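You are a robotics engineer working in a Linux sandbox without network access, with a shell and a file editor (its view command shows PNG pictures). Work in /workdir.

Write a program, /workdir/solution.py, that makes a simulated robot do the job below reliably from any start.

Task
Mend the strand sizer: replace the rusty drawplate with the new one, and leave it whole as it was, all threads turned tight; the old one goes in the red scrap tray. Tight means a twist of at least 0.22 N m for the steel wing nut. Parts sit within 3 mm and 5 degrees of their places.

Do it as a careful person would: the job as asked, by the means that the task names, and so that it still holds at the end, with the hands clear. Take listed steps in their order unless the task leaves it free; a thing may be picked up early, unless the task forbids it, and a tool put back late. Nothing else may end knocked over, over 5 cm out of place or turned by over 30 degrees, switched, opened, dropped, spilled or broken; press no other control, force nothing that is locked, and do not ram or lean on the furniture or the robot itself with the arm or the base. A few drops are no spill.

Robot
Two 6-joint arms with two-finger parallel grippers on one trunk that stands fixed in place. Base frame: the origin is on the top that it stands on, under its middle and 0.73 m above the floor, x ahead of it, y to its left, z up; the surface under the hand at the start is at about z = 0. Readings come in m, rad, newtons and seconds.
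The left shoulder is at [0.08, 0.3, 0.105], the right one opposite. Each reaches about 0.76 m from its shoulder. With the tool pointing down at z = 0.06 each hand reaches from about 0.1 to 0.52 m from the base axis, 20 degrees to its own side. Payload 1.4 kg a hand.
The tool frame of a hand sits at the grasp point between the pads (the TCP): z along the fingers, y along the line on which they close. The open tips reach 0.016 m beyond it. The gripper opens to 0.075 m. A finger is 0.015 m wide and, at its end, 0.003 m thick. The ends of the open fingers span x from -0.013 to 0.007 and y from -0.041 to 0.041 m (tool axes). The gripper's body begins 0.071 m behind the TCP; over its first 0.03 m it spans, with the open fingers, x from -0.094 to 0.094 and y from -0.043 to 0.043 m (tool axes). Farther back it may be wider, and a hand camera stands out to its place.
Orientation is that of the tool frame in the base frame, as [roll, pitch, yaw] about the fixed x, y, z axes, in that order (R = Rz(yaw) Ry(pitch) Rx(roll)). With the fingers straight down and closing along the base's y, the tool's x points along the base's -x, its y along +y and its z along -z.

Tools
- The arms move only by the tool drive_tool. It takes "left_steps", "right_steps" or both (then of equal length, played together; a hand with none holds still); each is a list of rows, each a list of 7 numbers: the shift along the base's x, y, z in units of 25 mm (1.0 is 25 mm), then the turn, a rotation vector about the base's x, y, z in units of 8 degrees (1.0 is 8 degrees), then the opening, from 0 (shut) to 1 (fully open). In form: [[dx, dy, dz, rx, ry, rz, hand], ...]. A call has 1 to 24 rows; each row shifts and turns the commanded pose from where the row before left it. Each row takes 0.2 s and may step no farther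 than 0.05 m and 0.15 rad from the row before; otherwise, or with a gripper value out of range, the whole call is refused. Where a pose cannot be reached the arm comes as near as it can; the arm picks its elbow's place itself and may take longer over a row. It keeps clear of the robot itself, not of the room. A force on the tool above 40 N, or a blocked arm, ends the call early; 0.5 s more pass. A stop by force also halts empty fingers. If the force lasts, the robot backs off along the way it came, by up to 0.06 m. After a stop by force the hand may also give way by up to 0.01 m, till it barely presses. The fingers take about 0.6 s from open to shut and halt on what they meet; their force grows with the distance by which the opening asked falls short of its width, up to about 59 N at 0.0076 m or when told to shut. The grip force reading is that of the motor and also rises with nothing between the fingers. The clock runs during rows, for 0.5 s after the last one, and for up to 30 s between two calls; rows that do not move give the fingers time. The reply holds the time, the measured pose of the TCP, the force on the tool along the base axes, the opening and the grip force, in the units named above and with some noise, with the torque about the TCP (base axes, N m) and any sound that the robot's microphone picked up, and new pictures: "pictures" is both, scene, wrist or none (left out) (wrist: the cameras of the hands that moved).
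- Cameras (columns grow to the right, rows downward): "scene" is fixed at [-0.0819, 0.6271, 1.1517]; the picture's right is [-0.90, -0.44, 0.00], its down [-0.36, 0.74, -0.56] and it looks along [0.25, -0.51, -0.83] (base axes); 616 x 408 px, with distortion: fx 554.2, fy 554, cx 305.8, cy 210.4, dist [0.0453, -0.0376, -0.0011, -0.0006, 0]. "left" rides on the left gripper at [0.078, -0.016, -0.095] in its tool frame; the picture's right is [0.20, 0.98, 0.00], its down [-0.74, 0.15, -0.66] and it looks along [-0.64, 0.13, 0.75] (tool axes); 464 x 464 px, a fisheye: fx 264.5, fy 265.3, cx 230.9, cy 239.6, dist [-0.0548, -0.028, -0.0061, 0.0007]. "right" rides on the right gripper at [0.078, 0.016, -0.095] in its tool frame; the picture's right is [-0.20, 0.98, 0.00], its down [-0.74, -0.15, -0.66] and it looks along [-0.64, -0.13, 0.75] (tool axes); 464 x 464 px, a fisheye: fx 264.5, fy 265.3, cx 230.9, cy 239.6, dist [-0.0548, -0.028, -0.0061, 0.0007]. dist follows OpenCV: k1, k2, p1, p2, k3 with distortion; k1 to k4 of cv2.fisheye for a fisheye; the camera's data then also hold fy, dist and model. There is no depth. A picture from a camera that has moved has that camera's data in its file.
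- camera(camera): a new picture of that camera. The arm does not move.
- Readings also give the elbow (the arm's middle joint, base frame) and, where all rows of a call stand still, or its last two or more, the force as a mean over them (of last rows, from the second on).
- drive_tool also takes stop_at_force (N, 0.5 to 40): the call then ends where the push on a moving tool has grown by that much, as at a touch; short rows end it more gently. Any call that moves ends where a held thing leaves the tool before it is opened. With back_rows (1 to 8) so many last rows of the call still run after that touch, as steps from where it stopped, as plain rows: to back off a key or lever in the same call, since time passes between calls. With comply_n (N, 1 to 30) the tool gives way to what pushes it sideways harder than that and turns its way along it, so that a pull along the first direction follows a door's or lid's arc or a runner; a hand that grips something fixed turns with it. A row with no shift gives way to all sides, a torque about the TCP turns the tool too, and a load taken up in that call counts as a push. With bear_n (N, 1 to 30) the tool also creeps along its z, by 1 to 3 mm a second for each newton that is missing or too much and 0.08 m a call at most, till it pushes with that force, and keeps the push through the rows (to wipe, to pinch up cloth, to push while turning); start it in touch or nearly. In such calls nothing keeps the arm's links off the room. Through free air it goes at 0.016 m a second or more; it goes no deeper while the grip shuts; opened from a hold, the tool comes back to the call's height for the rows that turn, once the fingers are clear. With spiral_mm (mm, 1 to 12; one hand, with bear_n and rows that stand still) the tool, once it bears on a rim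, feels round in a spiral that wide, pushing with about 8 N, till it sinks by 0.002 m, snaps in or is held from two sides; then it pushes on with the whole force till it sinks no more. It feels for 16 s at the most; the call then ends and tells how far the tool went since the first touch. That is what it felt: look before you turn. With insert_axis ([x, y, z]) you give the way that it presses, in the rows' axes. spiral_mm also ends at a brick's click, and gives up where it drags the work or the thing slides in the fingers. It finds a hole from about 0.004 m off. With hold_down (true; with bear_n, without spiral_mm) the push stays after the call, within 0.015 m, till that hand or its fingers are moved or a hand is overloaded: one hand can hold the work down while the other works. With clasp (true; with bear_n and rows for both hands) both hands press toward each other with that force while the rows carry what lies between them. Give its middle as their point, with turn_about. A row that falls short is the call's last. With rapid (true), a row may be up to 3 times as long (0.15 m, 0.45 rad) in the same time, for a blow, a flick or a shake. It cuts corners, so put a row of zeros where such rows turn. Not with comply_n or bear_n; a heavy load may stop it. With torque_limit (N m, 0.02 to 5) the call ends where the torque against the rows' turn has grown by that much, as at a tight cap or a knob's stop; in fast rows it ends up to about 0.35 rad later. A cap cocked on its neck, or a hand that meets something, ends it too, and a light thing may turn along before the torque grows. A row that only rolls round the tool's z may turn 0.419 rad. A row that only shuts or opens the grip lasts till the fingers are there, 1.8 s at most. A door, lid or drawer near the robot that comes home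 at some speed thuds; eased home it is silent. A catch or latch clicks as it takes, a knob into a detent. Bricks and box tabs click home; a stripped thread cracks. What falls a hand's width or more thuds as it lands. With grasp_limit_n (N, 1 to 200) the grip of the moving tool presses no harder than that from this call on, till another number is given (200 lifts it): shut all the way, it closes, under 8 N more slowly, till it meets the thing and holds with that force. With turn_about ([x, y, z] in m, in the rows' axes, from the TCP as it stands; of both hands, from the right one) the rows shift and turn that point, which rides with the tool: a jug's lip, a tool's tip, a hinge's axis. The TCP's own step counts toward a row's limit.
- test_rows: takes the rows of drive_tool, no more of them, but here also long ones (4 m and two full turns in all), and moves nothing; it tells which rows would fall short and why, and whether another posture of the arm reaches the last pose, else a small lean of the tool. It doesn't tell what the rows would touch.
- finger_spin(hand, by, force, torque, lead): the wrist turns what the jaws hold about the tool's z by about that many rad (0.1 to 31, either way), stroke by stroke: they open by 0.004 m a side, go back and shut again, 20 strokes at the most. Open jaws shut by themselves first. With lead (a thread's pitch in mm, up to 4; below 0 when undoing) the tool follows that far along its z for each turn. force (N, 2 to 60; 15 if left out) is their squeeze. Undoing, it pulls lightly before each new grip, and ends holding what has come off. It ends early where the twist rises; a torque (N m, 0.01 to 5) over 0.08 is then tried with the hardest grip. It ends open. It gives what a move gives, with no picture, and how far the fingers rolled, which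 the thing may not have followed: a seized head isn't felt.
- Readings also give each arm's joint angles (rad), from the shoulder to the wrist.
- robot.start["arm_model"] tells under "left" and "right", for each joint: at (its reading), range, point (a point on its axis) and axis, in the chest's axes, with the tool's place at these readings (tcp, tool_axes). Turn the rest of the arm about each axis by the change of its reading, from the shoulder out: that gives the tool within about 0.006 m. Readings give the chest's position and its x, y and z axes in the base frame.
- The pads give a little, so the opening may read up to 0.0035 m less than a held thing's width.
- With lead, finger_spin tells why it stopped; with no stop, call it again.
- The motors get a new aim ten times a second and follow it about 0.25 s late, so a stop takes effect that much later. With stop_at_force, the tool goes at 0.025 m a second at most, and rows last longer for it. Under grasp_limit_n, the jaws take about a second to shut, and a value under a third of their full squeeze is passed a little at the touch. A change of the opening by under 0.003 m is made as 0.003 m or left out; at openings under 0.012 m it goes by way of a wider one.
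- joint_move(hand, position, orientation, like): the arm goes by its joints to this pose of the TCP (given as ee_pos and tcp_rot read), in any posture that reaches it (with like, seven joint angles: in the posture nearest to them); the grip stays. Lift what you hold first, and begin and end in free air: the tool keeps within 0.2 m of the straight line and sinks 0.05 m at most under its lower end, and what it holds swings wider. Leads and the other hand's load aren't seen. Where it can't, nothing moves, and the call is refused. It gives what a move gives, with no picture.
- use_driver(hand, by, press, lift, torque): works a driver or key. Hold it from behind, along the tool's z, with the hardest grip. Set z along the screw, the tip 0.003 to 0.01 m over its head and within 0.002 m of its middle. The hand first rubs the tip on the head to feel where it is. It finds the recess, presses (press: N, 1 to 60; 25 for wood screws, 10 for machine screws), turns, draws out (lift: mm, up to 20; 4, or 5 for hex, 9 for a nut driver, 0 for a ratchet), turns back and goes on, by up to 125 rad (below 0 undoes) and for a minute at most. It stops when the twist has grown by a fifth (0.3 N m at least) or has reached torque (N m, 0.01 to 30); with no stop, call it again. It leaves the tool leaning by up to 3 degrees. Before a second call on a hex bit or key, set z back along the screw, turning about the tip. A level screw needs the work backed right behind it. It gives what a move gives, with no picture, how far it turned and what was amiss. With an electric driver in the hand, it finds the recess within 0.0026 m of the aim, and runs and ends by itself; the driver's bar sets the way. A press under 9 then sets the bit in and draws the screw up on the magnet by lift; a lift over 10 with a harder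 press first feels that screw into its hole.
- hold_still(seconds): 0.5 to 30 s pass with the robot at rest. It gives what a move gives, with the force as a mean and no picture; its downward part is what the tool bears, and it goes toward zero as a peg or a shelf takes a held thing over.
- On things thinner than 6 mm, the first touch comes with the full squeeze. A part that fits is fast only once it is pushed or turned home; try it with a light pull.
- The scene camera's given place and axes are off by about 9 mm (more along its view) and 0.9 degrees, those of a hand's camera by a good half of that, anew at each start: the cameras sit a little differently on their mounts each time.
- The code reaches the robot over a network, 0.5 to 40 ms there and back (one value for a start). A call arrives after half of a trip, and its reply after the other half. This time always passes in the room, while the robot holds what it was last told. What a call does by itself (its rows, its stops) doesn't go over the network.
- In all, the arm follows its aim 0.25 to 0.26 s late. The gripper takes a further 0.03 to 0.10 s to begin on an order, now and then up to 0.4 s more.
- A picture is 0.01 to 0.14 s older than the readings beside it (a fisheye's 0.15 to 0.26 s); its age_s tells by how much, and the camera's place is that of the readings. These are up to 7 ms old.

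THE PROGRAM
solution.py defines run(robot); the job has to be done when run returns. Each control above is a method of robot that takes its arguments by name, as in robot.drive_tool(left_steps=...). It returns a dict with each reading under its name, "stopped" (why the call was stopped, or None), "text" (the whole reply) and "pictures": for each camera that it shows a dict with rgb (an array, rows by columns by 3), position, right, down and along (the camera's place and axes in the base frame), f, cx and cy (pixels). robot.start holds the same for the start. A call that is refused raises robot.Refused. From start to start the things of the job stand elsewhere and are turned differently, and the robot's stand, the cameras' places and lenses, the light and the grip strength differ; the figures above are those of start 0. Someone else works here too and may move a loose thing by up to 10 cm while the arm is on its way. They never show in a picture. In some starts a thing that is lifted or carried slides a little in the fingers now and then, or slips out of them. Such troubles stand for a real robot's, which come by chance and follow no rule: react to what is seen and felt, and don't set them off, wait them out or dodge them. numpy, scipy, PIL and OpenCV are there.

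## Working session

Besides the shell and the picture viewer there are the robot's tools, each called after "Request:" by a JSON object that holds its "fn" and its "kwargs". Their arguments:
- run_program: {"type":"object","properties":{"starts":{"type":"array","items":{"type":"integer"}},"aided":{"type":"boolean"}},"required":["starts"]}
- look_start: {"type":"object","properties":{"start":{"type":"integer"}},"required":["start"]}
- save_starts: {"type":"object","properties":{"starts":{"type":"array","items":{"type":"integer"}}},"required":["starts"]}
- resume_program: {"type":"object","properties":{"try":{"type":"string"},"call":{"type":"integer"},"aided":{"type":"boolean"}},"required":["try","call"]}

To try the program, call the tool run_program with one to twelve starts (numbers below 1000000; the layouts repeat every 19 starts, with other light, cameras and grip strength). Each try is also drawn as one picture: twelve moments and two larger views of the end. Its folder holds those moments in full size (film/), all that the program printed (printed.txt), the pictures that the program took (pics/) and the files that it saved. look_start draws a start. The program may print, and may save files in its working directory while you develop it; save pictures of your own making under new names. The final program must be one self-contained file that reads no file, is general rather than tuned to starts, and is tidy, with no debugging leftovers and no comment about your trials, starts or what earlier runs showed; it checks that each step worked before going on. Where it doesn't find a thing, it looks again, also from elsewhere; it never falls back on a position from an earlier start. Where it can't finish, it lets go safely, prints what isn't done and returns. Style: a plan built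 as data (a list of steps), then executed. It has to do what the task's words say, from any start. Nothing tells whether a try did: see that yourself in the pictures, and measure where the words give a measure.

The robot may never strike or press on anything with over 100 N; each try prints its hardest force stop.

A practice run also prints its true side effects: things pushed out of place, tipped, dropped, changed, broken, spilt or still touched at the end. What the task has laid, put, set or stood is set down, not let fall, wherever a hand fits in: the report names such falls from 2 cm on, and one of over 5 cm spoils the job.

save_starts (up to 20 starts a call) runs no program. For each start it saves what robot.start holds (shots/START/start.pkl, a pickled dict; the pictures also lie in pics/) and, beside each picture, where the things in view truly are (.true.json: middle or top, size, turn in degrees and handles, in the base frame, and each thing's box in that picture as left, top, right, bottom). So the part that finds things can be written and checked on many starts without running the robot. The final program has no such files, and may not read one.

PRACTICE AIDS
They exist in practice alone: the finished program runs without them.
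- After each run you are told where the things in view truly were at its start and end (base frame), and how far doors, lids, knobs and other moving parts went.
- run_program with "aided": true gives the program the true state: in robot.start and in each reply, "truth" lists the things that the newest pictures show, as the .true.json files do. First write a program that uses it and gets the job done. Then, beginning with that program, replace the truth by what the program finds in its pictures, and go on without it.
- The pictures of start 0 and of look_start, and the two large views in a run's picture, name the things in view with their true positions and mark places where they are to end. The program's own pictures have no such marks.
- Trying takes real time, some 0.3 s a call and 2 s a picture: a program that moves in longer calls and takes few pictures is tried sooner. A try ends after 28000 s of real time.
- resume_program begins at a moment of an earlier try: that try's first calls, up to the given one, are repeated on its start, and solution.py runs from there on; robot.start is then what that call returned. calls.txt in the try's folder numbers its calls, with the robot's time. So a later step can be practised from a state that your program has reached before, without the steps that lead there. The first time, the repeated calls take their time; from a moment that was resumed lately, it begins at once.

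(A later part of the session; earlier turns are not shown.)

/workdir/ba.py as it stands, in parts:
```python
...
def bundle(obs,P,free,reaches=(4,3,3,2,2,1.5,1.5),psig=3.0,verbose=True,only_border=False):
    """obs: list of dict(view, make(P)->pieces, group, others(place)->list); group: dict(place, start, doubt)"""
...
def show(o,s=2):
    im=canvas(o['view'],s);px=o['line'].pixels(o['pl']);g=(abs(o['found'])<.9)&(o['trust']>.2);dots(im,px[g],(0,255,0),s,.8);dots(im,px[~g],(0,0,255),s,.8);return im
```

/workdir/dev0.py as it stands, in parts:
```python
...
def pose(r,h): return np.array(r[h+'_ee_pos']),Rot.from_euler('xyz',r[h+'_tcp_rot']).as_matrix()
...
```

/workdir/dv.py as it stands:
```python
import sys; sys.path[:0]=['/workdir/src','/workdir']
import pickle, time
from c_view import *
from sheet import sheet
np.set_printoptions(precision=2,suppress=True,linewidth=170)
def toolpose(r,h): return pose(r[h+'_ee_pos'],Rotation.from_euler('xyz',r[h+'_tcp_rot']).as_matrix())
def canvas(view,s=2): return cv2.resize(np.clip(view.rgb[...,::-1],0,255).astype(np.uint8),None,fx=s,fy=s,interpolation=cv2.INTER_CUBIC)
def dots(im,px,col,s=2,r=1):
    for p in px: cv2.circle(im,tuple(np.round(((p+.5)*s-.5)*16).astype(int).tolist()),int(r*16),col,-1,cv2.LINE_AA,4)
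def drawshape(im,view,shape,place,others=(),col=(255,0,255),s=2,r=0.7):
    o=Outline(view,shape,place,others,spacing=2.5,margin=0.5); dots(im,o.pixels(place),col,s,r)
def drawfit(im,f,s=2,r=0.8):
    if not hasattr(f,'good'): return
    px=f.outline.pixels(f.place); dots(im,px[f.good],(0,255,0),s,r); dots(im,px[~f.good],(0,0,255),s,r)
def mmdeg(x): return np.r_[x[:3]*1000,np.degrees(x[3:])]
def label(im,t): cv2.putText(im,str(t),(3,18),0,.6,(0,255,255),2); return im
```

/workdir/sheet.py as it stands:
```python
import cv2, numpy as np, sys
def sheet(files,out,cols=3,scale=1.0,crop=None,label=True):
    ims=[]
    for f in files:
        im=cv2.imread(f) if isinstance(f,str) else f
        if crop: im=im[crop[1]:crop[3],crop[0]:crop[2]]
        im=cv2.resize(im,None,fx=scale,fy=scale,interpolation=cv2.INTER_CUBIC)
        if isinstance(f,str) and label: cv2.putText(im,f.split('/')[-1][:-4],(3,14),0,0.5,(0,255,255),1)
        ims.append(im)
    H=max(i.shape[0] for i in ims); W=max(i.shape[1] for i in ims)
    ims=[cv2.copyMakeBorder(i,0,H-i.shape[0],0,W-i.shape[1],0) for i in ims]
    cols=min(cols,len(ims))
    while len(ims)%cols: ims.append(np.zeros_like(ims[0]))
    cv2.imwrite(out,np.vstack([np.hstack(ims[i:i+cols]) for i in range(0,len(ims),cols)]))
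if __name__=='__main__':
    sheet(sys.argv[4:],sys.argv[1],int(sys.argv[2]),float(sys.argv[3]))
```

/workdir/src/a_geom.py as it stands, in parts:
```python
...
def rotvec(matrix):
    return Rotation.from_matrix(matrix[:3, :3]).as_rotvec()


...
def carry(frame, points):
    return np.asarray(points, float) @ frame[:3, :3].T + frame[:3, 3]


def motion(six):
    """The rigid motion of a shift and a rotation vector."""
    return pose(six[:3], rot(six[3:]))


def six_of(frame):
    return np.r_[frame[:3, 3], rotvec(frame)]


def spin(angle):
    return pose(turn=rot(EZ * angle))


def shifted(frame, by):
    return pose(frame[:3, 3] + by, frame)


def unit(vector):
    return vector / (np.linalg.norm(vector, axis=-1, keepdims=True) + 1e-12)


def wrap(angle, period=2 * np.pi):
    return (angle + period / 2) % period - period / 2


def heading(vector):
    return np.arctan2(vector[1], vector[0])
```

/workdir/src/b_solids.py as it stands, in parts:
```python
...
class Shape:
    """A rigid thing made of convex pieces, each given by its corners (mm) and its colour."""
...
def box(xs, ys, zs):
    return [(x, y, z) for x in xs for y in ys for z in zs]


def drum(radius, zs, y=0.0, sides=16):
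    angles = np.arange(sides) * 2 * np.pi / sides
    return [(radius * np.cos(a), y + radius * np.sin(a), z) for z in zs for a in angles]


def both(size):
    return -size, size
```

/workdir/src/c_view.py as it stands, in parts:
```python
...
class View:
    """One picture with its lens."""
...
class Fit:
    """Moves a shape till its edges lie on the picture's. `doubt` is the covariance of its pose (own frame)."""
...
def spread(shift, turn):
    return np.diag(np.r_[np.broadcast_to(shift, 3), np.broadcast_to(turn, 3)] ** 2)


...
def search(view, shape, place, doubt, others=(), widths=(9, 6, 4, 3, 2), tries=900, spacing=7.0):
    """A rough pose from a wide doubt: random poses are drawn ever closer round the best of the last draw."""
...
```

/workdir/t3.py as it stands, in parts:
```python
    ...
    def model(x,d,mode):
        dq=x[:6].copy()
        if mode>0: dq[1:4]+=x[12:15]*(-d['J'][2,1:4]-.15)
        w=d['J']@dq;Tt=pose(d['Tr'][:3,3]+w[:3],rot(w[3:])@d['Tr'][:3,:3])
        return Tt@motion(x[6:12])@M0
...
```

View /workdir/tmp/a.png

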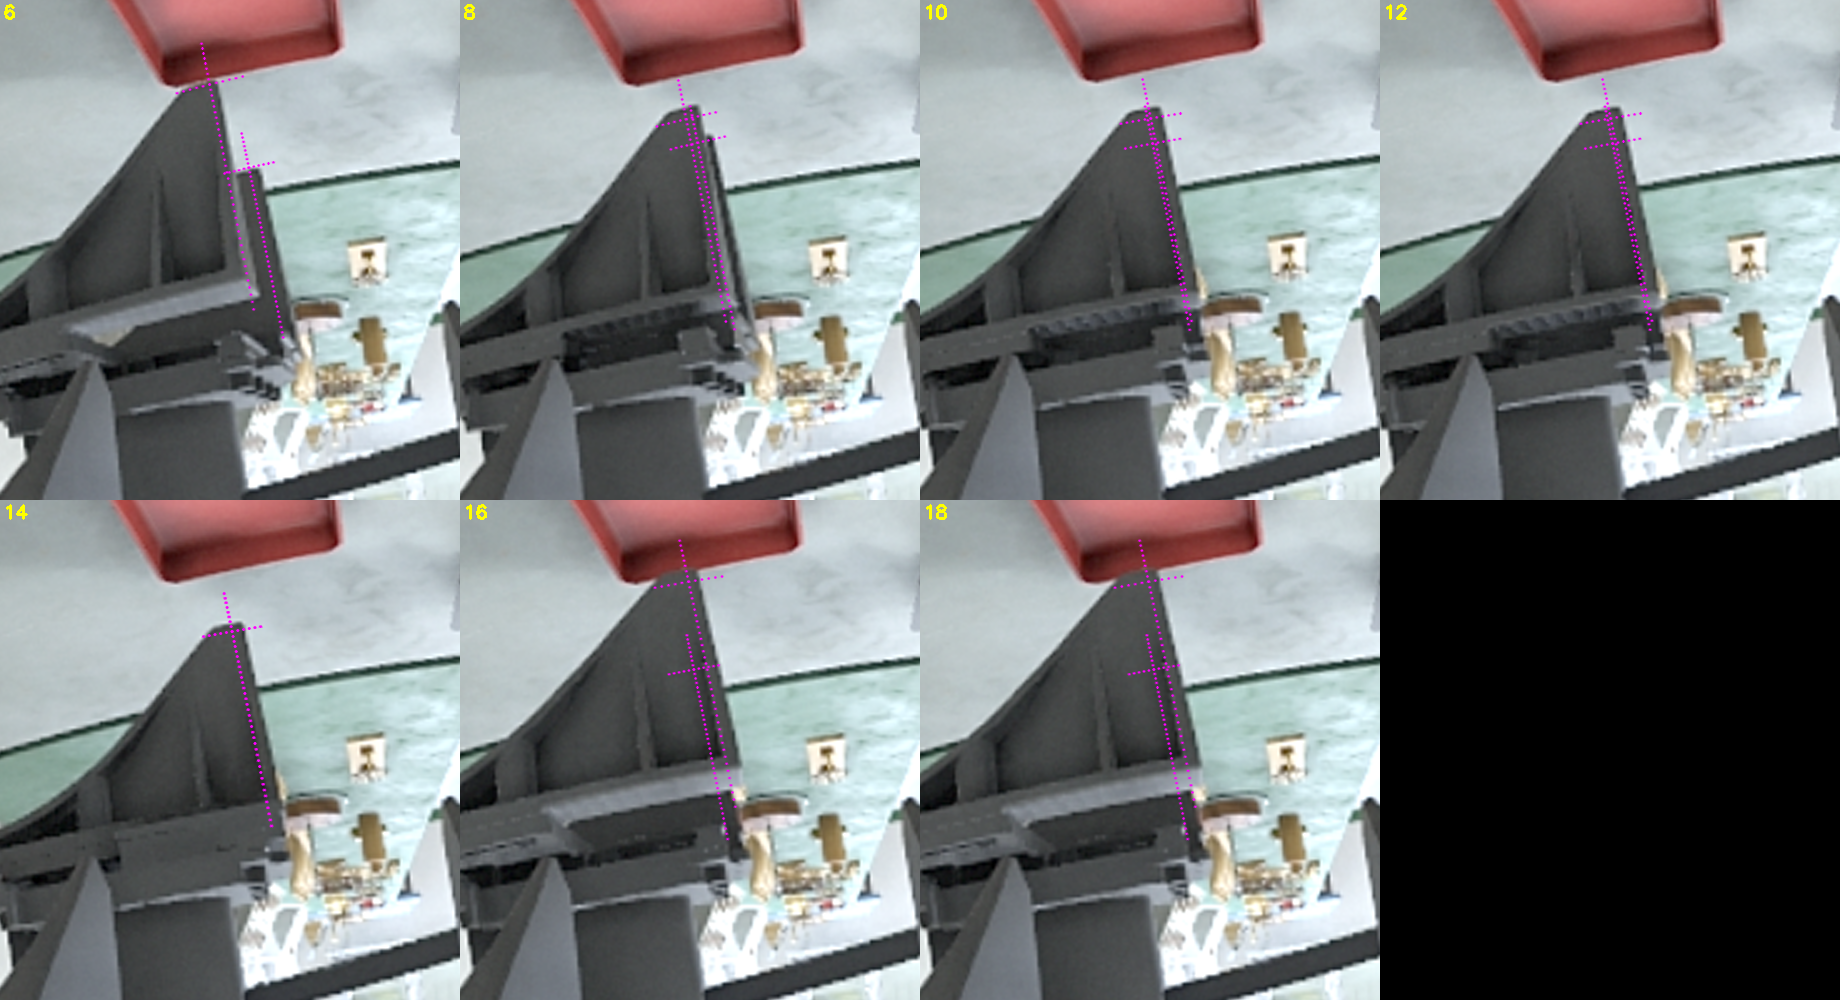

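```bash
cd /workdir; cat > t4.py <<'EOF'
from shapes_dev import *
from ba import *
Ls={run:pickle.load(open(f'runs/{run}/log.pkl','rb')) for run in ('004_start3','004_start12','006_start13')}
mounts={('004_start3','right'):[0,-.55,0,0,-.3,.05],('004_start3','left'):[-4.2,4.1,-4.5,0,0,0],('004_start12','right'):[-2.95,-1.7,1.2,.3,.5,.05],('004_start12','left'):[.2,1.4,-3.5,.15,-.1,.07]}
P=dict(tz=12,t0=-6,t1=5,ty=2.5,bz=-8.7,b0=-22,b1=5,by=4.6,bi=0.4,cz=-56,c0=-60,c1=5,cy=24,ci=3.4,gs=0,g0=0)
def pcs(gap,P):
    out=[]
    gap=gap+P['gs']*(1-gap/75)+(P['g0'] if gap<1 else 0)
    for sign in (1,-1):
        def sec(k): return box((P[k+'0'],P[k+'1']),(sign*(gap/2+P.get(k+'i',0)),sign*(gap/2+P[k+'y'])),(P[k+'z'],))
        out+=[(sec('t')+sec('b'),'black'),(sec('b')+sec('c'),'black')]
    return out
def mk(gap): return lambda P: pcs(gap,P)
PALM2=Shape((box((-90,15),both(75),(-130,-50)),'black'))
obs=[];oth=lambda p:[(PALM2,p)]
for (run,h),m in mounts.items():
    L=Ls[run];i0=2 if h=='right' else 28;g=None
    for i in range(i0,i0+5):
        v=View(L[i]['pictures'][h]);m6=np.r_[np.array(m[:3])*MM,np.array(m[3:])*DEG]
        H=inv(motion(m6)@inv(toolpose(L[i],h))@v.read)
        g=g or dict(place=H,start=H,doubt=spread(np.array([.5,.5,2.5])*MM,.15*DEG))
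        obs.append(dict(key=(run,h,i),view=v,make=mk(L[i][h+'_finger_gap']*1000),group=g,others=oth))
free=list(P)
P=bundle(obs,P,free,reaches=(5,4,3,3,2,2),only_border=True,psig=5)
S=Shape(*pcs(75,P))
for n in range(19):
    r=pickle.load(open(f'shots/{n}/start.pkl','rb'))
    for h in ('left','right'):
        v=View(r['pictures'][h]);H0=inv(v.read)@toolpose(r,h);d=spread(3.5*MM,.3*DEG)
        H=search(v,S,H0,d,oth(H0),tries=400);f=Fit(v,S,H,d,oth(H))
        g=dict(place=f.place,start=H0,doubt=spread(3*MM,.3*DEG))
        obs.append(dict(key=(n,h,0),view=v,make=mk(r[h+'_finger_gap']*1000),group=g,others=oth))
        if n==13 and h=='right':
            for i,r2 in enumerate(Ls['006_start13']):
                if r2.get('tag')=='finger': obs.append(dict(key=(n,h,i),view=View(r2['pictures'][h]),make=mk(r2[h+'_finger_gap']*1000),group=g,others=oth))
for k in range(2): P=bundle(obs,P,free,reaches=(3,2,2,1.5,1.5),only_border=True,psig=5)
for o in obs[:20:5]:print(o['key'],mmdeg(six_of(inv(o['group']['start'])@o['group']['place'])))
for h in ('left','right'):
    E=np.array([mmdeg(six_of(inv(o['group']['start'])@o['group']['place'])) for o in obs[20:] if o['key'][2]==0 and o['key'][1]==h]);print(h,E.mean(0),E.std(0),abs(E).max(0))
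print([round(float(((abs(o['found'])<.9)&(o['trust']>.2))[o['line'].border].mean()),2) for o in obs])
pickle.dump(P,open('tmp/fp.pkl','wb'))
sheet([show(o,3)[520:1000,300:1100] for o in obs if o['key'][:2]==(13,'right') and o['key'][2]>0][::2][:6],'tmp/a.png',2)
EOF
python3 t4.py
```

```text
inl 0.956 rms 0.279 tz=11.30(1.19) t0=-6.58(0.55) t1=5.26(0.30) ty=2.84(0.11) bz=-14.76(1.23) b0=-27.90(0.62) b1=5.11(0.35) by=7.39(0.17) bi=0.25(0.11) cz=-56.03(4.53) c0=-59.87(4.77) c1=5.47(0.50) cy=24.07(1.85) ci=3.86(0.48) gs=0.18(0.16) g0=-2.38(0.13)
inl 0.984 rms 0.272 tz=15.29(0.46) t0=-6.67(0.32) t1=5.12(0.25) ty=2.89(0.08) bz=-10.74(0.50) b0=-29.11(0.37) b1=5.14(0.27) by=7.33(0.12) bi=0.55(0.07) cz=-54.81(4.03) c0=-60.97(3.43) c1=5.49(0.33) cy=25.17(1.65) ci=3.64(0.32) gs=0.14(0.12) g0=-2.35(0.11)
inl 0.983 rms 0.269 tz=15.37(0.46) t0=-6.69(0.32) t1=5.11(0.25) ty=2.89(0.08) bz=-10.70(0.50) b0=-29.21(0.37) b1=5.13(0.27) by=7.35(0.12) bi=0.58(0.07) cz=-54.40(4.01) c0=-61.61(3.43) c1=5.46(0.33) cy=25.06(1.64) ci=3.61(0.31) gs=0.13(0.12) g0=-2.35(0.11)
('004_start3', 'right', 2) [ 0.17  0.26 -3.79  0.09  0.03 -0.11]
('004_start3', 'left', 28) [-0.34 -0.54 -2.5   0.1   0.   -0.21]
('004_start12', 'right', 2) [ 0.47  0.85 -6.26  0.05  0.02 -0.03]
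('004_start12', 'left', 28) [-0.35 -0.8  -4.83 -0.01  0.02 -0.03]
left [-0.64 -0.42  1.35  0.06 -0.01 -0.02] [3.68 3.47 4.44 0.14 0.06 0.08] [11.36  6.99  8.86  0.33  0.15  0.16]
right [ 0.7  -0.6  -0.02 -0.04  0.02  0.03] [3.78 3.89 4.56 0.19 0.05 0.12] [7.29 8.06 8.38 0.43 0.1  0.37]
[0.99, 0.98, 0.99, 1.0, 1.0, 0.97, 0.97, 0.96, 1.0, 1.0, 0.97, 0.96, 0.82, 1.0, 1.0, 0.99, 0.99, 0.96, 1.0, 1.0, 0.99, 0.97, 0.75, 0.99, 1.0, 0.99, 0.99, 1.0, 0.99, 0.99, 0.99, 0.98, 0.97, 0.96, 0.98, 1.0, 0.98, 0.99, 0.92, 0.97, 0.99, 0.99, 0.98, 0.83, 1.0, 0.94, 0.96, 0.9, 1.0, 0.99, 0.99, 0.97, 0.92, 0.99, 0.99, 1.0, 1.0, 1.0, 0.8, 0.97, 0.93, 0.98, 1.0, 0.99, 0.97, 0.99, 0.99]
```

View /workdir/tmp/a.png

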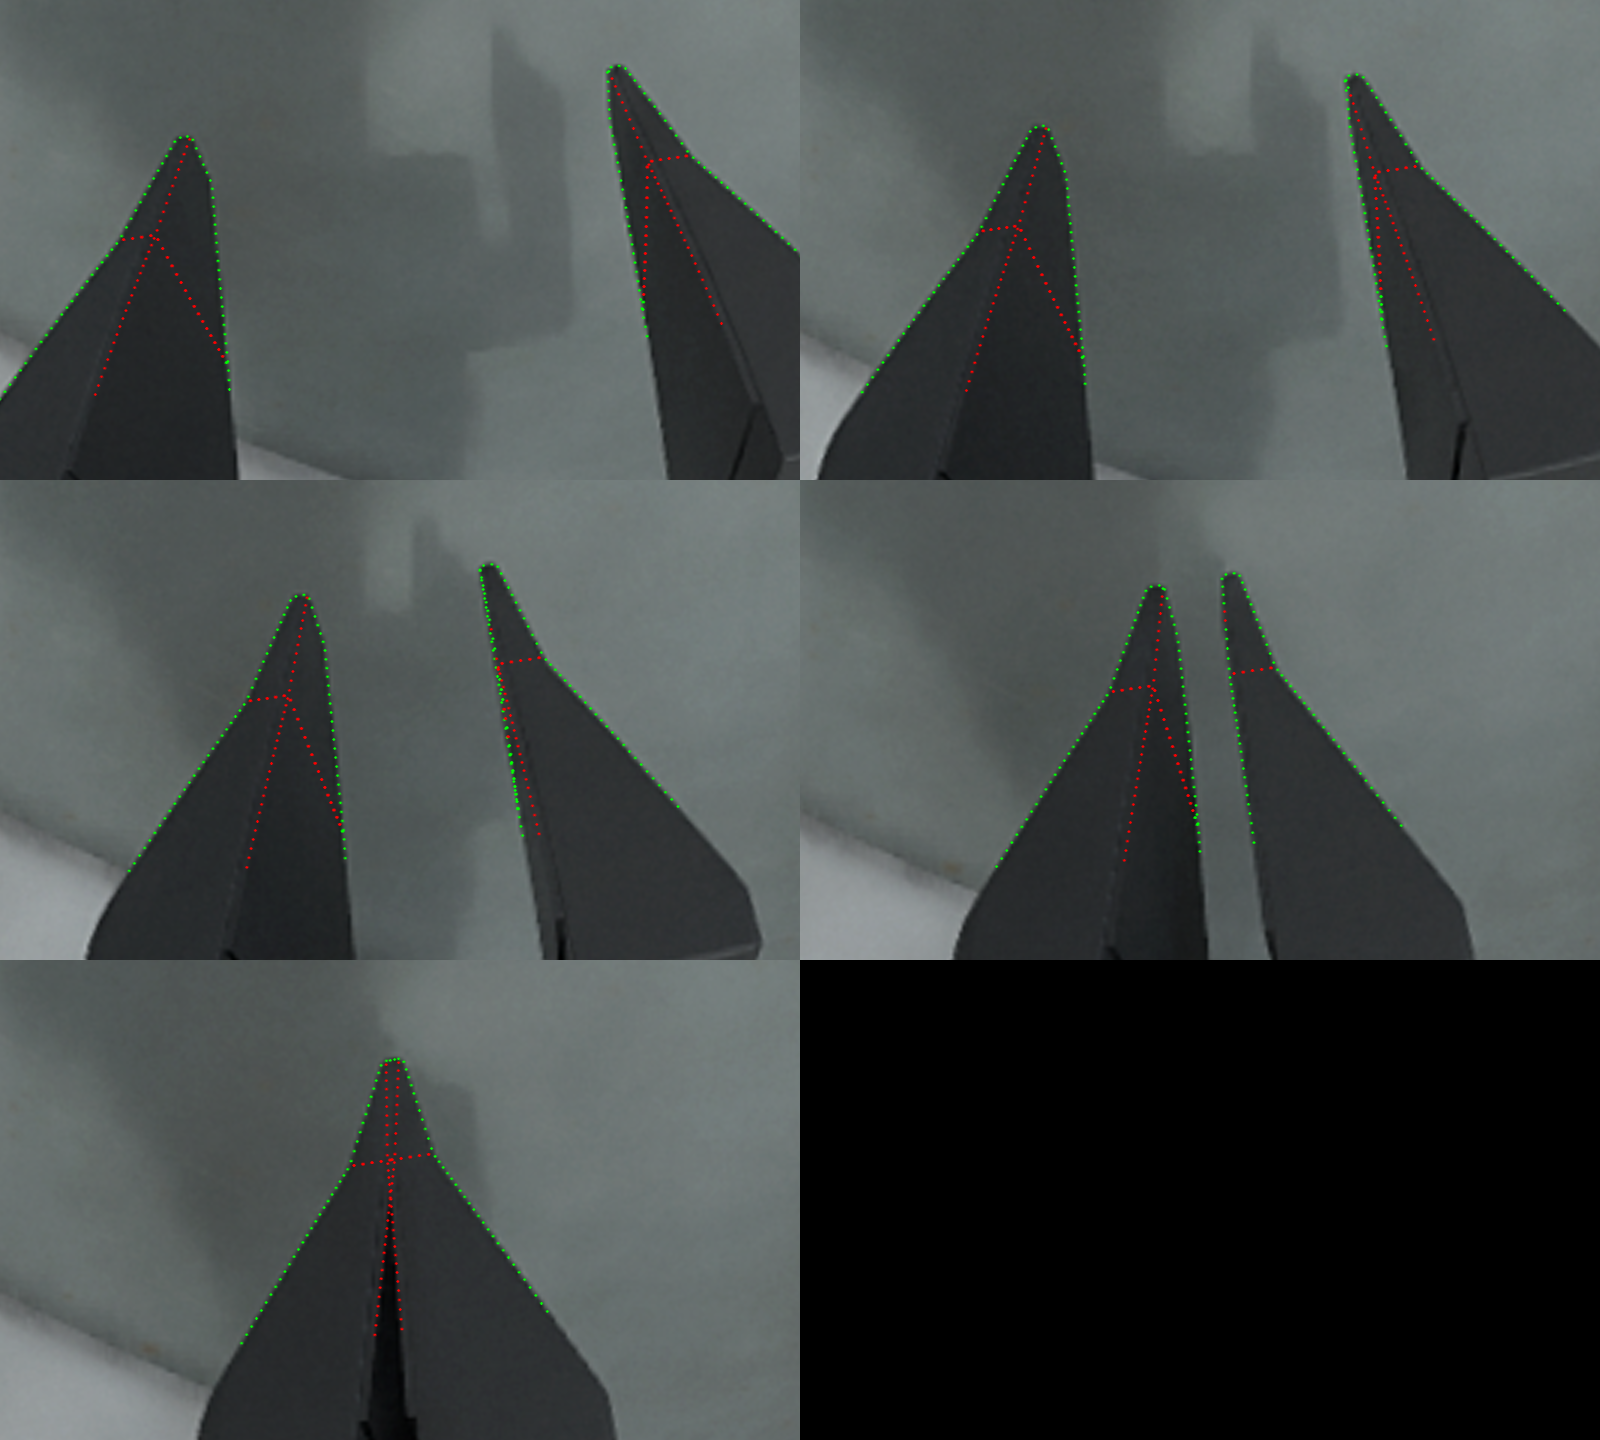

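```bash
cd /workdir
cat > src/d_things.py <<'EOF'
from c_view import *  # dev


# ---------------------------------------------------------------- the things of the job (mm)
# The sizer's frame serves as the room's: its origin is on the bench under the sizer's middle, y runs along the
# clamp bar to the left, z up. A loose part's origin is the middle of its underside.

STUD_Y, STUD_TOP, POST_TOP, BED = 74 * MM, 125 * MM, 80 * MM, 24 * MM
TIP = 15.5 * MM


def bevelled(x, y, zs, bevel):
    return box(both(x), both(y), (zs[0] + bevel, zs[1] - bevel)) + box(both(x - bevel), both(y - bevel), zs)


def raised(pieces, y, z):
    return [(np.add(corners, (0, y, z)), colour) for corners, colour in pieces]


FRAME = [(box(both(44.8), both(124.9), (1.5, 22.2)), "wood")]
FRAME += [(box(both(16.8), (47 * s, 91.7 * s), (22.2, 80)), "wood") for s in (-1, 1)]
STUDS = [(drum(4, (80, 125), 74 * s, 12), "steel") for s in (-1, 1)]
BAR = [(box(both(16.9), both(91.8), (0, 15.5)), "green")]
COLLAR = [(drum(10.7, (0, 14)), "brass")]
WING = [(8, 1), (14, 2.5), (24.5, 15), (24.5, 20), (21.5, 23), (14, 22), (8, 12)]
NUT = [(drum(9.5, (0, 12)), "steel")]
NUT += [([(r * s, y, z) for r, z in WING for y in both(1.7)], "steel") for s in (-1, 1)]
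OLD_PLATE, NEW_PLATE = ([(box(both(1.5), both(55), (0, 55)), colour)] for colour in ("rust", "steel"))


def fingers(gap):
    """The two fingers in the tool's frame, from their cross-sections (z, x from, x to, y from, y to)."""
    sections = [(15.4, -6.7, 5.1, 0, 2.9), (-10.7, -29.2, 5.1, 0.6, 7.35), (-54.4, -61.6, 5.5, 3.6, 25.1)]
    pieces = []
    for side in (-1, 1):
        cuts = [box((a, b), side * (gap / MM / 2 + np.array([c, d])), (z,)) for z, a, b, c, d in sections]
        pieces += [(cuts[0] + cuts[1], "black"), (cuts[1] + cuts[2], "black")]
    return Shape(*pieces)


PALM = Shape((box((-90, 15), both(75), (-130, -50)), "black"))
EOF
cat > src/e_arm.py <<'EOF'
from d_things import *  # dev


# ---------------------------------------------------------------- the arms

class Trouble(Exception):
    """A step did not come out as it should."""


class Chain:
    """The joints of one arm, as the robot describes them."""

    USED = [0, 1, 3, 4, 5, 6]

    def __init__(self, model, chest):
        self.zero, self.range = (np.array(model[key])[self.USED] for key in ("at", "range"))
        self.points = carry(chest, np.array(model["point"])[self.USED])
        self.axes = unit(np.array(model["axis"])[self.USED] @ chest[:3, :3].T)
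        self.tool = chest @ pose(model["tcp"], Rotation.from_matrix(np.transpose(model["tool_axes"])).as_matrix())

    def forward(self, angles):
        """The tool's pose, and how it moves with each joint."""
        frame, axes, points = np.eye(4), [], []
        for turn, axis, point in zip(rot(self.axes * (angles - self.zero)[:, None]), self.axes, self.points):
            axes.append(frame[:3, :3] @ axis)
            points.append(carry(frame, point))
            frame = frame @ pose(point - turn @ point, turn)
        frame = frame @ self.tool
        return frame, np.hstack([np.cross(axes, frame[:3, 3] - points), axes]).T

    def inverse(self, goal, angles):
        for _ in range(40):
            frame, rates = self.forward(angles)
            miss = np.r_[goal[:3, 3] - frame[:3, 3], rotvec(goal[:3, :3] @ frame[:3, :3].T)]
            if abs(miss).max() < 2e-5:
                return angles
            step = np.linalg.solve(rates.T @ rates + 1e-6 * np.eye(6), rates.T @ miss)
            angles = angles + step * min(1, 0.4 / abs(step).max())
        return None

    def leeway(self, angles):
        return -1.0 if angles is None else min((angles - self.range[:, 0]).min(), (self.range[:, 1] - angles).min())


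class Arm:
    """One arm. It learns from its pictures how its true pose in the sizer's frame differs from its readings."""

    STAND, OFFSET, SAG, MOUNT, PLAY = slice(0, 6), slice(6, 12), slice(12, 15), slice(15, 21), slice(21, 27)
    PLAY_SIZE = np.array([0.15, 0.12, 0.2, 0.3, 0.3, 0.3]) * DEG

    def __init__(self, robot, side, sizer, sizer_doubt):
        start = robot.start
        self.robot, self.side, self.stand = robot, side, inv(sizer)
        self.chain = Chain(start["arm_model"][side], pose(start["chest position"], np.transpose(start["chest axes"])))
        self.state = np.zeros(27)
        self.state[self.SAG] = 0.0, 0.09, 0.0
        self.doubt = np.diag(np.r_[np.zeros(6), np.full(6, 2 * DEG), np.full(3, 0.05), np.full(3, 4.5 * MM),
                                   np.full(3, 0.35 * DEG), self.PLAY_SIZE] ** 2)
        self.doubt[self.STAND, self.STAND] = sizer_doubt
        self.angles = np.array(start[side + "_joint angles"])[Chain.USED]
        self.take(start)
        self.aim, self.grip = self.reading, 1.0
        self.mount = inv(self.reading) @ View(start["pictures"][side]).read

    # ---- where the hand is

    def take(self, reply):
        """Note the readings of a reply."""
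        side = self.side
        self.reply = reply
        self.reading = pose(reply[side + "_ee_pos"], Rotation.from_euler("xyz", reply[side + "_tcp_rot"]).as_matrix())
        self.gap = reply[side + "_finger_gap"]
        self.force = self.stand[:3, :3] @ reply[side + "_wrist_force"]
        self.torque = self.stand[:3, :3] @ reply[side + "_ft_torque"]
        rough = np.array(reply[side + "_joint angles"])[Chain.USED]
        exact = self.chain.inverse(self.reading, rough)
        angles = rough if exact is None else exact
        kept = np.ones(27)
        kept[self.PLAY] = np.exp(-abs(angles - self.angles) / 0.25 - 0.02)
        self.state, self.doubt = kept * self.state, np.outer(kept, kept) * self.doubt
        self.doubt[self.PLAY, self.PLAY] += np.diag((1 - kept[self.PLAY] ** 2) * self.PLAY_SIZE ** 2)
        self.angles = angles

    def bend(self, state, angles):
        """How far the joints truly are from their readings."""
        levers = -self.chain.forward(angles)[1][2, 1:4]
        return state[self.OFFSET] + state[self.PLAY] + np.r_[0, state[self.SAG] * (levers - 0.15), 0, 0]

    def tool_at(self, state, angles):
        return motion(state[self.STAND]) @ self.stand @ self.chain.forward(angles + self.bend(state, angles))[0]

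    def camera_at(self, state):
        return self.tool_at(state, self.angles) @ motion(state[self.MOUNT]) @ self.mount

    def hand_at(self, state):
        """The tool's pose in the camera's frame."""
        return inv(motion(state[self.MOUNT]) @ self.mount)

    tool = property(lambda self: self.tool_at(self.state, self.angles))
    camera = property(lambda self: self.camera_at(self.state))
    hand = property(lambda self: self.hand_at(self.state))
    shoulder = property(lambda self: carry(motion(self.state[self.STAND]) @ self.stand, self.chain.points[0]))

    def rates(self, predict, state):
        back = inv(predict(state))
        return np.column_stack([six_of(back @ predict(state + d)) for d in np.eye(27) * 1e-5]) / 1e-5

    def expect(self, predict):
        """A pose that follows from the state, and its doubt."""
        rates = self.rates(predict, self.state)
        return predict(self.state), rates @ self.doubt @ rates.T + spread(0.1 * MM, 0.03 * DEG)

    def learn(self, predict, fit):
        """Correct the state by a pose that was measured in a picture."""
        noise = np.linalg.inv(fit.info + np.linalg.inv(spread(0.1, 1.0))) + spread(0.1 * MM, 0.03 * DEG)
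        state = self.state
        for _ in range(3):
            rates = self.rates(predict, state)
            gain = self.doubt @ rates.T @ np.linalg.inv(rates @ self.doubt @ rates.T + noise)
            state = self.state + gain @ (six_of(inv(predict(state)) @ fit.place) + rates @ (state - self.state))
        doubt = self.doubt - gain @ rates @ self.doubt
        self.state, self.doubt = state, (doubt + doubt.T) / 2

    # ---- moving

    def azimuth(self, point):
        return heading(np.asarray(point) - self.shoulder)

    def solve(self, goal):
        """The joint readings at which the tool truly has this pose, or None."""
        azimuth = self.azimuth(goal[:3, 3]) - heading(self.stand[:3, 0])
        roll = wrap(heading(-goal[:3, 0]) - self.azimuth(goal[:3, 3]))
        seed = np.array([azimuth * np.sign(self.chain.axes[0, 2]), 0.1, 1.7, 1.2, np.pi / 2,
                         roll * np.sign(self.chain.axes[5, 2])])
        true = self.chain.inverse(inv(motion(self.state[self.STAND]) @ self.stand) @ goal, seed)
        return None if true is None else true - self.bend(self.state, true - self.bend(self.state, true))

    def reaches(self, goal, margin=0.02):
        return self.chain.leeway(self.solve(goal)) >= margin

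    def aim_for(self, goal):
        angles = self.solve(goal)
        if self.chain.leeway(angles) < 0:
            raise Trouble(f"the {self.side} arm does not reach a pose")
        return self.chain.forward(angles)[0]

    @staticmethod
    def row(before, after, grip):
        return [*((after[:3, 3] - before[:3, 3]) / 0.025), *(rotvec(after @ inv(before)) / (8 * DEG)), float(grip)]

    def drive(self, aims, grips=None, picture=False, **options):
        """Play commanded poses, one a row. Tells why the call stopped, or None."""
        grips = grips or [self.grip] * len(aims)
        for first in range(0, len(aims), 24):
            part = [self.aim, *aims[first:first + 24]]
            rows = [self.row(*step) for step in zip(part, part[1:], grips[first:first + 24])]
            shots = {"pictures": "wrist"} if picture and first + 24 >= len(aims) else {}
            self.take(self.robot.drive_tool(**{self.side + "_steps": rows}, **shots, **options))
            self.grip = rows[-1][6]
            cut = self.reply["stopped"] or "out of reach" in self.reply["text"]
            self.aim = self.reading if cut else part[-1]
            if cut:
                return self.reply["stopped"] or "out of reach"
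        return None

    def line(self, start, end, stride):
        """Commanded poses on the straight way between two."""
        shift, turn = end[:3, 3] - start[:3, 3], rotvec(end @ inv(start))
        count = max(1, int(np.ceil(max(np.linalg.norm(shift) / stride, np.linalg.norm(turn) / 0.145))))
        return [pose(start[:3, 3] + shift * t, rot(turn * t) @ start[:3, :3]) for t in np.arange(1, count + 1) / count]

    def move(self, *goals, stride=0.035, **options):
        aims = [self.aim]
        for goal in goals:
            aims += self.line(aims[-1], self.aim_for(goal), stride)
        return self.drive(aims[1:], **options)

    def open(self, gap, **options):
        return self.drive([self.aim], [min(1.0, gap / 0.075)], **options)

    def picture(self):
        return View(self.robot.camera(camera=self.side)["pictures"][self.side])


def downward(at, yaw, lean=0.0, toward=0.0):
    """A tool pose with the fingers down and the camera looking along `yaw`; the fingers may lean `toward` a heading."""
    tilt = rot(lean * np.array([np.sin(toward), -np.cos(toward), 0]))
    return pose(at, tilt @ rot(EZ * yaw) @ np.diag([-1.0, 1, -1]))
EOF
cat > exp.py <<'EOF'
from dv import *
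from e_arm import *
import os
class Rec:
    """wraps the robot, logs the calls"""
    def __init__(s,robot): s.robot=robot;s.start=robot.start;s.Refused=robot.Refused;s.log=[('start',{},robot.start)];s.truth=robot.start.get('truth')
    def __getattr__(s,n):
        def f(**k):
            r=getattr(s.robot,n)(**k);s.log.append((n,k,r))
            if r.get('truth'): s.truth=r['truth']
            ex=[l for l in r['text'].split('\n') if l and not l.startswith(('left_','right_','chest','clock','right joints','left joints','stops so','taken'))]
            if ex: print('   !',len(s.log)-1,ex)
            return r
        return f
def begin(robot,main):
    sys.stdout=open('out.txt','w',buffering=1);R=Rec(robot)
    try: main(R)
    finally:
        pickle.dump(R.log,open('log.pkl','wb'));sys.stdout=sys.__stdout__
def tr(R,name): return [(t['centre'],t['yaw'],t['tilt']) for t in R.truth if t['name']==name]
def calib_fingers(arm,v):
    H,d=arm.expect(arm.hand_at);S=fingers(arm.gap)
    f=Fit(v,S,search(v,S,H,d,[(PALM,H)],tries=400),d,[(PALM,H)]);arm.learn(arm.hand_at,f);print('fingers',round(f.match,2),mmdeg(arm.state[arm.MOUNT]))
def locate(arm,v,S,others=(),wide=False,name=None):
    pred=lambda s: inv(arm.camera_at(s));P,d=arm.expect(pred);before=arm.tool
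    oth=lambda P:[(fingers(arm.gap),arm.hand),(PALM,arm.hand)]+[(s,P@p) for s,p in others]
    P1=search(v,S,P,d,oth(P)) if wide else P
    f=Fit(v,S,P1,d,oth(P1));arm.learn(pred,f)
    print('  locate',round(f.match,2),f.count,'jump',np.r_[(arm.tool-before)[:3,3]*1000,np.degrees(rotvec(arm.tool@inv(before)))])
    if name:
        im=canvas(v);drawfit(im,f)
        for s,p in others: drawshape(im,v,s,f.place@p,oth(f.place)[:2],r=.5)
        cv2.imwrite(name+'.png',im)
    return f
def err(arm,goal): return np.r_[(arm.tool-goal)[:3,3]*1000,np.degrees(rotvec(arm.tool@inv(goal)))]
def lag(arm): return np.r_[(arm.reading-arm.aim)[:3,3]*1000,np.degrees(rotvec(arm.reading@inv(arm.aim)))]
WHOLE=Shape(*FRAME,*raised(OLD_PLATE,0,24),*raised(BAR,0,80),*raised(COLLAR,74,96),*raised(COLLAR,-74,96))
NUTS=Shape(*NUT)
EOF
cat > solution.py <<'EOF'
import sys; sys.path.insert(0,'/workdir')
from exp import *
def main(R):
    A=Arm(R,'right',pose([.23,-.04,0]),spread(np.array([8,8,1])*MM,np.array([.1,.1,1])*DEG))
    calib_fingers(A,View(R.start['pictures']['right']))
    nuts=[(NUTS,pose([0,y,.11])@spin(np.pi/2)) for y in (-.074,.074)]
    az=A.azimuth([0,-.074,0])
    A.move(downward([0.03,-.22,.185],20*DEG,15*DEG,20*DEG),downward([-0.03,-.06,.195],10*DEG,15*DEG,az));locate(A,A.picture(),WHOLE,nuts,True,'d0')
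    A.move(downward([0,-.074,.19],90*DEG,12*DEG,az));locate(A,A.picture(),WHOLE,nuts,True,'d1')
    G=downward([0,-.074,.165],90*DEG);A.move(G);locate(A,A.picture(),WHOLE,nuts,False,'d2');print(err(A,G),lag(A))
    for k in range(3): A.drive([A.aim]);print('still',lag(A),A.force)
    base=A.aim
    for ax in (EX,EZ):
        for d in (.3,.6,.9,1.2,1.5,1.2,.9,.6,.3,0,3,0): A.drive([shifted(base,ax*d*MM)]);print('step',ax,d,(A.reading-base)[:3,3]*1000,lag(A)[3:],A.force)
    A.open(0.035)
    G=downward([0,-.074,.14],90*DEG);A.move(G,stride=.01);locate(A,A.picture(),WHOLE,nuts,False,'d3');print(err(A,G),lag(A))
    G=downward([0,-.074,.1285],90*DEG);A.move(G,stride=.01);locate(A,A.picture(),WHOLE,nuts,False,'d4');print(err(A,G),lag(A))
    A.open(0);print('gap',A.gap,A.reply['right_finger_force'],lag(A),A.force,A.torque);locate(A,A.picture(),WHOLE,nuts,False,'d5');print(err(A,G))
    def roll(a,n=None):
        n=n or int(np.ceil(abs(a)/.41));return [A.aim@spin(-a*(i+1)/n) for i in range(n)]
    for k in range(6):
        A.drive(roll(8*DEG));print('roll',lag(A),A.force,A.torque,A.gap)
    A.picture();print(tr(R,'steel wing nut'))
    for k in range(4):
        A.open(0.064);A.drive(roll(-np.pi));print('back',lag(A),A.reply['clock']);A.open(0);print('shut',lag(A),A.gap,A.reply['clock']);A.drive(roll(np.pi));print('turn',lag(A),A.force,A.torque,A.gap,A.reply['clock'])
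        print(tr(R,'steel wing nut'))
    locate(A,A.picture(),WHOLE,nuts,False,'d6');print(err(A,downward([0,-.074,.1285],138*DEG)),tr(R,'steel wing nut'))
def run(robot): begin(robot,main)
EOF
```

```text
(no output)
```

Request:
{"fn": "run_program", "kwargs": {"starts": [3], "aided": true}}

```text
start 3: the program ran to its end; ended at 62 s after 64 calls; force stops 1, the hardest at 40 N; side effects: sizer nut1 is still touched; picture: runs/007_start3/film.png
truly, at the start (base frame, m): new drawplate middle [0.23, -0.29, 0.034], turned -90.0 degrees; green clamp bar middle [0.23, -0.04, 0.088], turned -90.0 degrees; brass collar middle [0.23, 0.034, 0.103], turned -90.0 degrees; brass collar middle [0.23, -0.114, 0.103], turned -90.0 degrees; steel wing nut middle [0.23, 0.034, 0.122], turned -90.0 degrees; steel wing nut middle [0.23, -0.114, 0.122], turned -90.0 degrees; rusty drawplate middle [0.23, -0.04, 0.052], turned -90.0 degrees; sizer scrap top [0.25, 0.22, 0.004], turned -90.0 degrees; red scrap tray middle [0.25, 0.22, 0.015], turned -90.0 degrees; leaflet middle [0.49, -0.01, 0.133], turned -89.0 degrees; narrow key stave middle [0.335, 0.72, 0.073], turned 180.0 degrees
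truly, at the end (base frame, m): new drawplate middle [0.23, -0.29, 0.034], turned -90.0 degrees; green clamp bar middle [0.23, -0.04, 0.088], turned -90.0 degrees; brass collar middle [0.23, 0.034, 0.103], turned -90.0 degrees; brass collar middle [0.229, -0.114, 0.103], turned 87.0 degrees; steel wing nut middle [0.23, 0.034, 0.122], turned -90.0 degrees; steel wing nut middle [0.23, -0.114, 0.124], turned -53.0 degrees; rusty drawplate middle [0.23, -0.04, 0.052], turned -90.0 degrees; sizer scrap top [0.25, 0.22, 0.004], turned -90.0 degrees; red scrap tray middle [0.25, 0.22, 0.015], turned -90.0 degrees; leaflet middle [0.49, -0.01, 0.133], turned -89.0 degrees; narrow key stave middle [0.335, 0.72, 0.073], turned 180.0 degrees
```

```bash
cd /workdir; r=runs/007_start3; cat $r/out.txt | cut -c1-260; python3 sheet.py tmp/a.png 3 0.66 $r/d0.png $r/d1.png $r/d3.png $r/d4.png $r/d5.png $r/d6.png
```

```text
fingers 0.91 [-0.25 -1.11  4.22 -0.01  0.07  0.08]
  locate 0.95 396 jump [ 2.76 -3.72  0.85 -0.65 -0.89 -2.58]
  locate 0.77 299 jump [-1.12  0.8  -0.36 -0.11  0.49 -1.01]
  locate 0.61 208 jump [-0.16  0.27  0.51  0.02  0.01  0.06]
[ 1.42 -0.19  0.86  0.16 -0.31 -0.1 ] [ 1.55 -0.4   0.36  0.15 -0.31 -0.23]
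still [ 1.65 -0.3   0.36  0.16 -0.42 -0.23] [-0.6  0.1 -0.5]
still [ 1.65 -0.3   0.36  0.16 -0.42 -0.23] [-0.2 -0.8 -0.8]
still [ 1.65 -0.3   0.36  0.16 -0.42 -0.23] [-0.9 -0.6 -1. ]
step [1. 0. 0.] 0.3 [ 1.65 -0.3   0.36] [ 0.16 -0.42 -0.23] [ 0.5 -0.5 -0.1]
step [1. 0. 0.] 0.6 [ 1.65 -0.3   0.36] [ 0.16 -0.42 -0.23] [-0.9  0.2 -0.6]
step [1. 0. 0.] 0.9 [ 1.65 -0.3   0.36] [ 0.16 -0.42 -0.23] [-0.7 -0.7  0.7]
step [1. 0. 0.] 1.2 [ 1.65 -0.3   0.36] [ 0.16 -0.42 -0.23] [-0.9 -0.4 -0.7]
step [1. 0. 0.] 1.5 [ 1.85 -0.3   0.46] [ 0.16 -0.42 -0.29] [-0.7 -0.6 -0.4]
step [1. 0. 0.] 1.2 [ 1.85 -0.3   0.46] [ 0.16 -0.42 -0.29] [0.4 0.2 0.1]
step [1. 0. 0.] 0.9 [ 0.85 -0.5   0.56] [-0.19 -0.21 -0.11] [-1.  -1.5 -2.5]
step [1. 0. 0.] 0.6 [ 0.85 -0.3   0.56] [-0.19 -0.21 -0.11] [-0.7 -0.1 -0.9]
step [1. 0. 0.] 0.3 [ 0.85 -0.3   0.56] [-0.19 -0.21 -0.11] [-0.2 -0.2 -0.1]
step [1. 0. 0.] 0 [ 0.45 -0.1   0.56] [-0.19 -0.21 -0.11] [-0.2  0.6  0.4]
step [1. 0. 0.] 3 [3.65 0.   0.76] [-0.08 -0.21 -0.17] [-0.4  0.5 -0.3]
step [1. 0. 0.] 0 [0.85 0.   0.26] [-0.2  -0.16  0.01] [ 0.3  0.6 -0.3]
step [0. 0. 1.] 0.3 [0.25 0.   0.96] [-0.2  -0.16  0.01] [ 0.  -0.5  0. ]
step [0. 0. 1.] 0.6 [0.25 0.   0.96] [-0.2  -0.16  0.01] [-1.3  0.9 -0.9]
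step [0. 0. 1.] 0.9 [0.25 0.   0.96] [-0.2  -0.16  0.01] [-0.1 -0.7 -0.2]
step [0. 0. 1.] 1.2 [0.65 0.3  1.76] [-0.19 -0.21 -0.11] [-0.4 -1.1 -1.3]
step [0. 0. 1.] 1.5 [0.65 0.4  1.76] [-0.19 -0.21 -0.11] [-0.2 -0.3 -0.4]
step [0. 0. 1.] 1.2 [0.65 0.4  1.76] [-0.19 -0.21 -0.11] [-1.2 -0.3 -0.7]
step [0. 0. 1.] 0.9 [1.05 0.4  1.66] [-0.19 -0.21 -0.11] [-0.1 -0.8 -0.4]
step [0. 0. 1.] 0.6 [0.85 0.1  1.56] [-0.2  -0.16 -0.11] [-0.1  0.7  1.2]
step [0. 0. 1.] 0.3 [ 0.55 -0.5   0.56] [-0.32 -0.05 -0.11] [ 1.1  0.  -0.3]
step [0. 0. 1.] 0 [ 0.15 -0.1   0.56] [-0.32 -0.05 -0.11] [-0.2  0.2  0.2]
step [0. 0. 1.] 3 [ 0.35 -0.6   3.16] [-0.31 -0.16 -0.11] [ 0.3 -1.3 -1.3]
step [0. 0. 1.] 0 [ 0.35 -0.7   1.16] [-0.32 -0.05 -0.22] [0.3 0.4 0.2]
  locate 0.96 256 jump [-0.08 -0.67  0.57 -0.27 -0.24  0.31]
[ 0.15 -1.15  1.48 -0.75 -0.18  0.47] [ 0.2  -0.51  0.86 -0.49  0.05  0.15]
  locate 0.94 252 jump [-0.19 -0.29 -0.18 -0.08  0.03  0.05]
[-0.22 -1.01  1.74 -0.54  0.03  0.06] [-0.08 -0.8   1.87 -0.48 -0.    0.  ]
gap 0.0178 50.8 [-0.38 -0.7   0.67 -0.07 -0.15  0.11] [-0.4  0.   0.1] [ 0.    0.05 -0.03]
  locate 0.97 227 jump [ 0.3  -0.16 -0.09 -0.04 -0.07  0.01]
[-0.24 -1.07  0.39 -0.18 -0.2   0.18]
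roll [-0.58 -0.2   0.77 -0.31  0.14 -1.  ] [-0.1  0.4  0.9] [ 0.03 -0.16 -0.08] 0.0178
roll [-0.48 -0.3   0.67  0.25  0.17 -0.87] [-0.9  0.5  0.7] [ 0.06 -0.12 -0.06] 0.0178
roll [-0.28 -0.1   0.57  0.05  0.51 -0.79] [-1.7 -0.7  0.1] [ 0.08 -0.28 -0.05] 0.0178
roll [-1.08  0.3   0.87  0.1   0.34 -0.66] [ 0.1 -0.4 -0.5] [ 0.11 -0.15 -0.04] 0.0178
roll [-0.78  0.2   0.87  0.29  0.41 -0.42] [-1.7 -0.4  0.4] [ 0.15 -0.18  0.04] 0.0178
roll [-0.88  0.3   0.87  0.2   0.42 -0.57] [-1.1 -0.1  1. ] [ 0.15 -0.18 -0.05] 0.0178
[([0.23, 0.034, 0.122], -90.0, 0), ([0.23, -0.114, 0.122], -44.0, 0)]
back [ 0.42  0.2   0.67 -0.12 -0.06  0.19] 40.0
   ! 50 ['stopped in row 1 (right hand): the force on the tool passed its limit at 40 N (the readings are from after the stop); the commanded pose is now the measured one']
shut [0. 0. 0. 0. 0. 0.] 0.0178 40.9
turn [ 1.6   1.9  -0.9   0.15  0.1  -0.71] [-2.2 -0.7  1.6] [ 0.29 -0.3  -0.04] 0.0178 43.0
[([0.23, 0.034, 0.122], -90.0, 0), ([0.23, -0.114, 0.122], 135.0, 0)]
back [ 1.2  -0.5  -0.1   0.04  0.04  0.06] 46.2
shut [ 0.5  -0.4  -0.2  -0.11  0.23  0.18] 0.0178 47.3
turn [ 1.1   2.3  -1.2   0.33 -0.34 -0.5 ] [-0.9  0.3  0.5] [ 0.2  -0.25 -0.04] 0.0178 49.4
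[([0.23, 0.034, 0.122], -90.0, 0), ([0.23, -0.114, 0.123], -47.0, 0)]
back [ 1.3   0.2  -0.7  -0.05  0.12  0.  ] 52.6
shut [ 0.4   0.   -0.2   0.04  0.04  0.23] 0.0182 53.8
turn [ 0.5   2.8  -1.    0.67 -0.1  -0.44] [0.8 1.  1.2] [-0.02  0.15 -0.07] 0.0178 55.9
[([0.23, 0.034, 0.122], -90.0, 0), ([0.23, -0.114, 0.124], 132.0, 0)]
back [ 1.3   0.5  -0.7  -0.05  0.12 -0.11] 59.1
shut [ 0.5  -0.2  -0.5  -0.05  0.12  0.  ] 0.0182 60.2
turn [ 1.1   2.2  -1.1   0.37 -0.01 -0.72] [-0.2  2.   0.2] [ 0.12 -0.28 -0.05] 0.0175 62.3
[([0.23, 0.034, 0.122], -90.0, 0), ([0.23, -0.114, 0.124], -53.0, 0)]
  locate 0.34 164 jump [ 1.37  0.16  0.29  0.1  -0.28 -0.14]
[ 0.51 -0.92 -0.18 -0.11  0.17 -0.5 ] [([0.23, 0.034, 0.122], -90.0, 0), ([0.23, -0.114, 0.124], -53.0, 0)]
```

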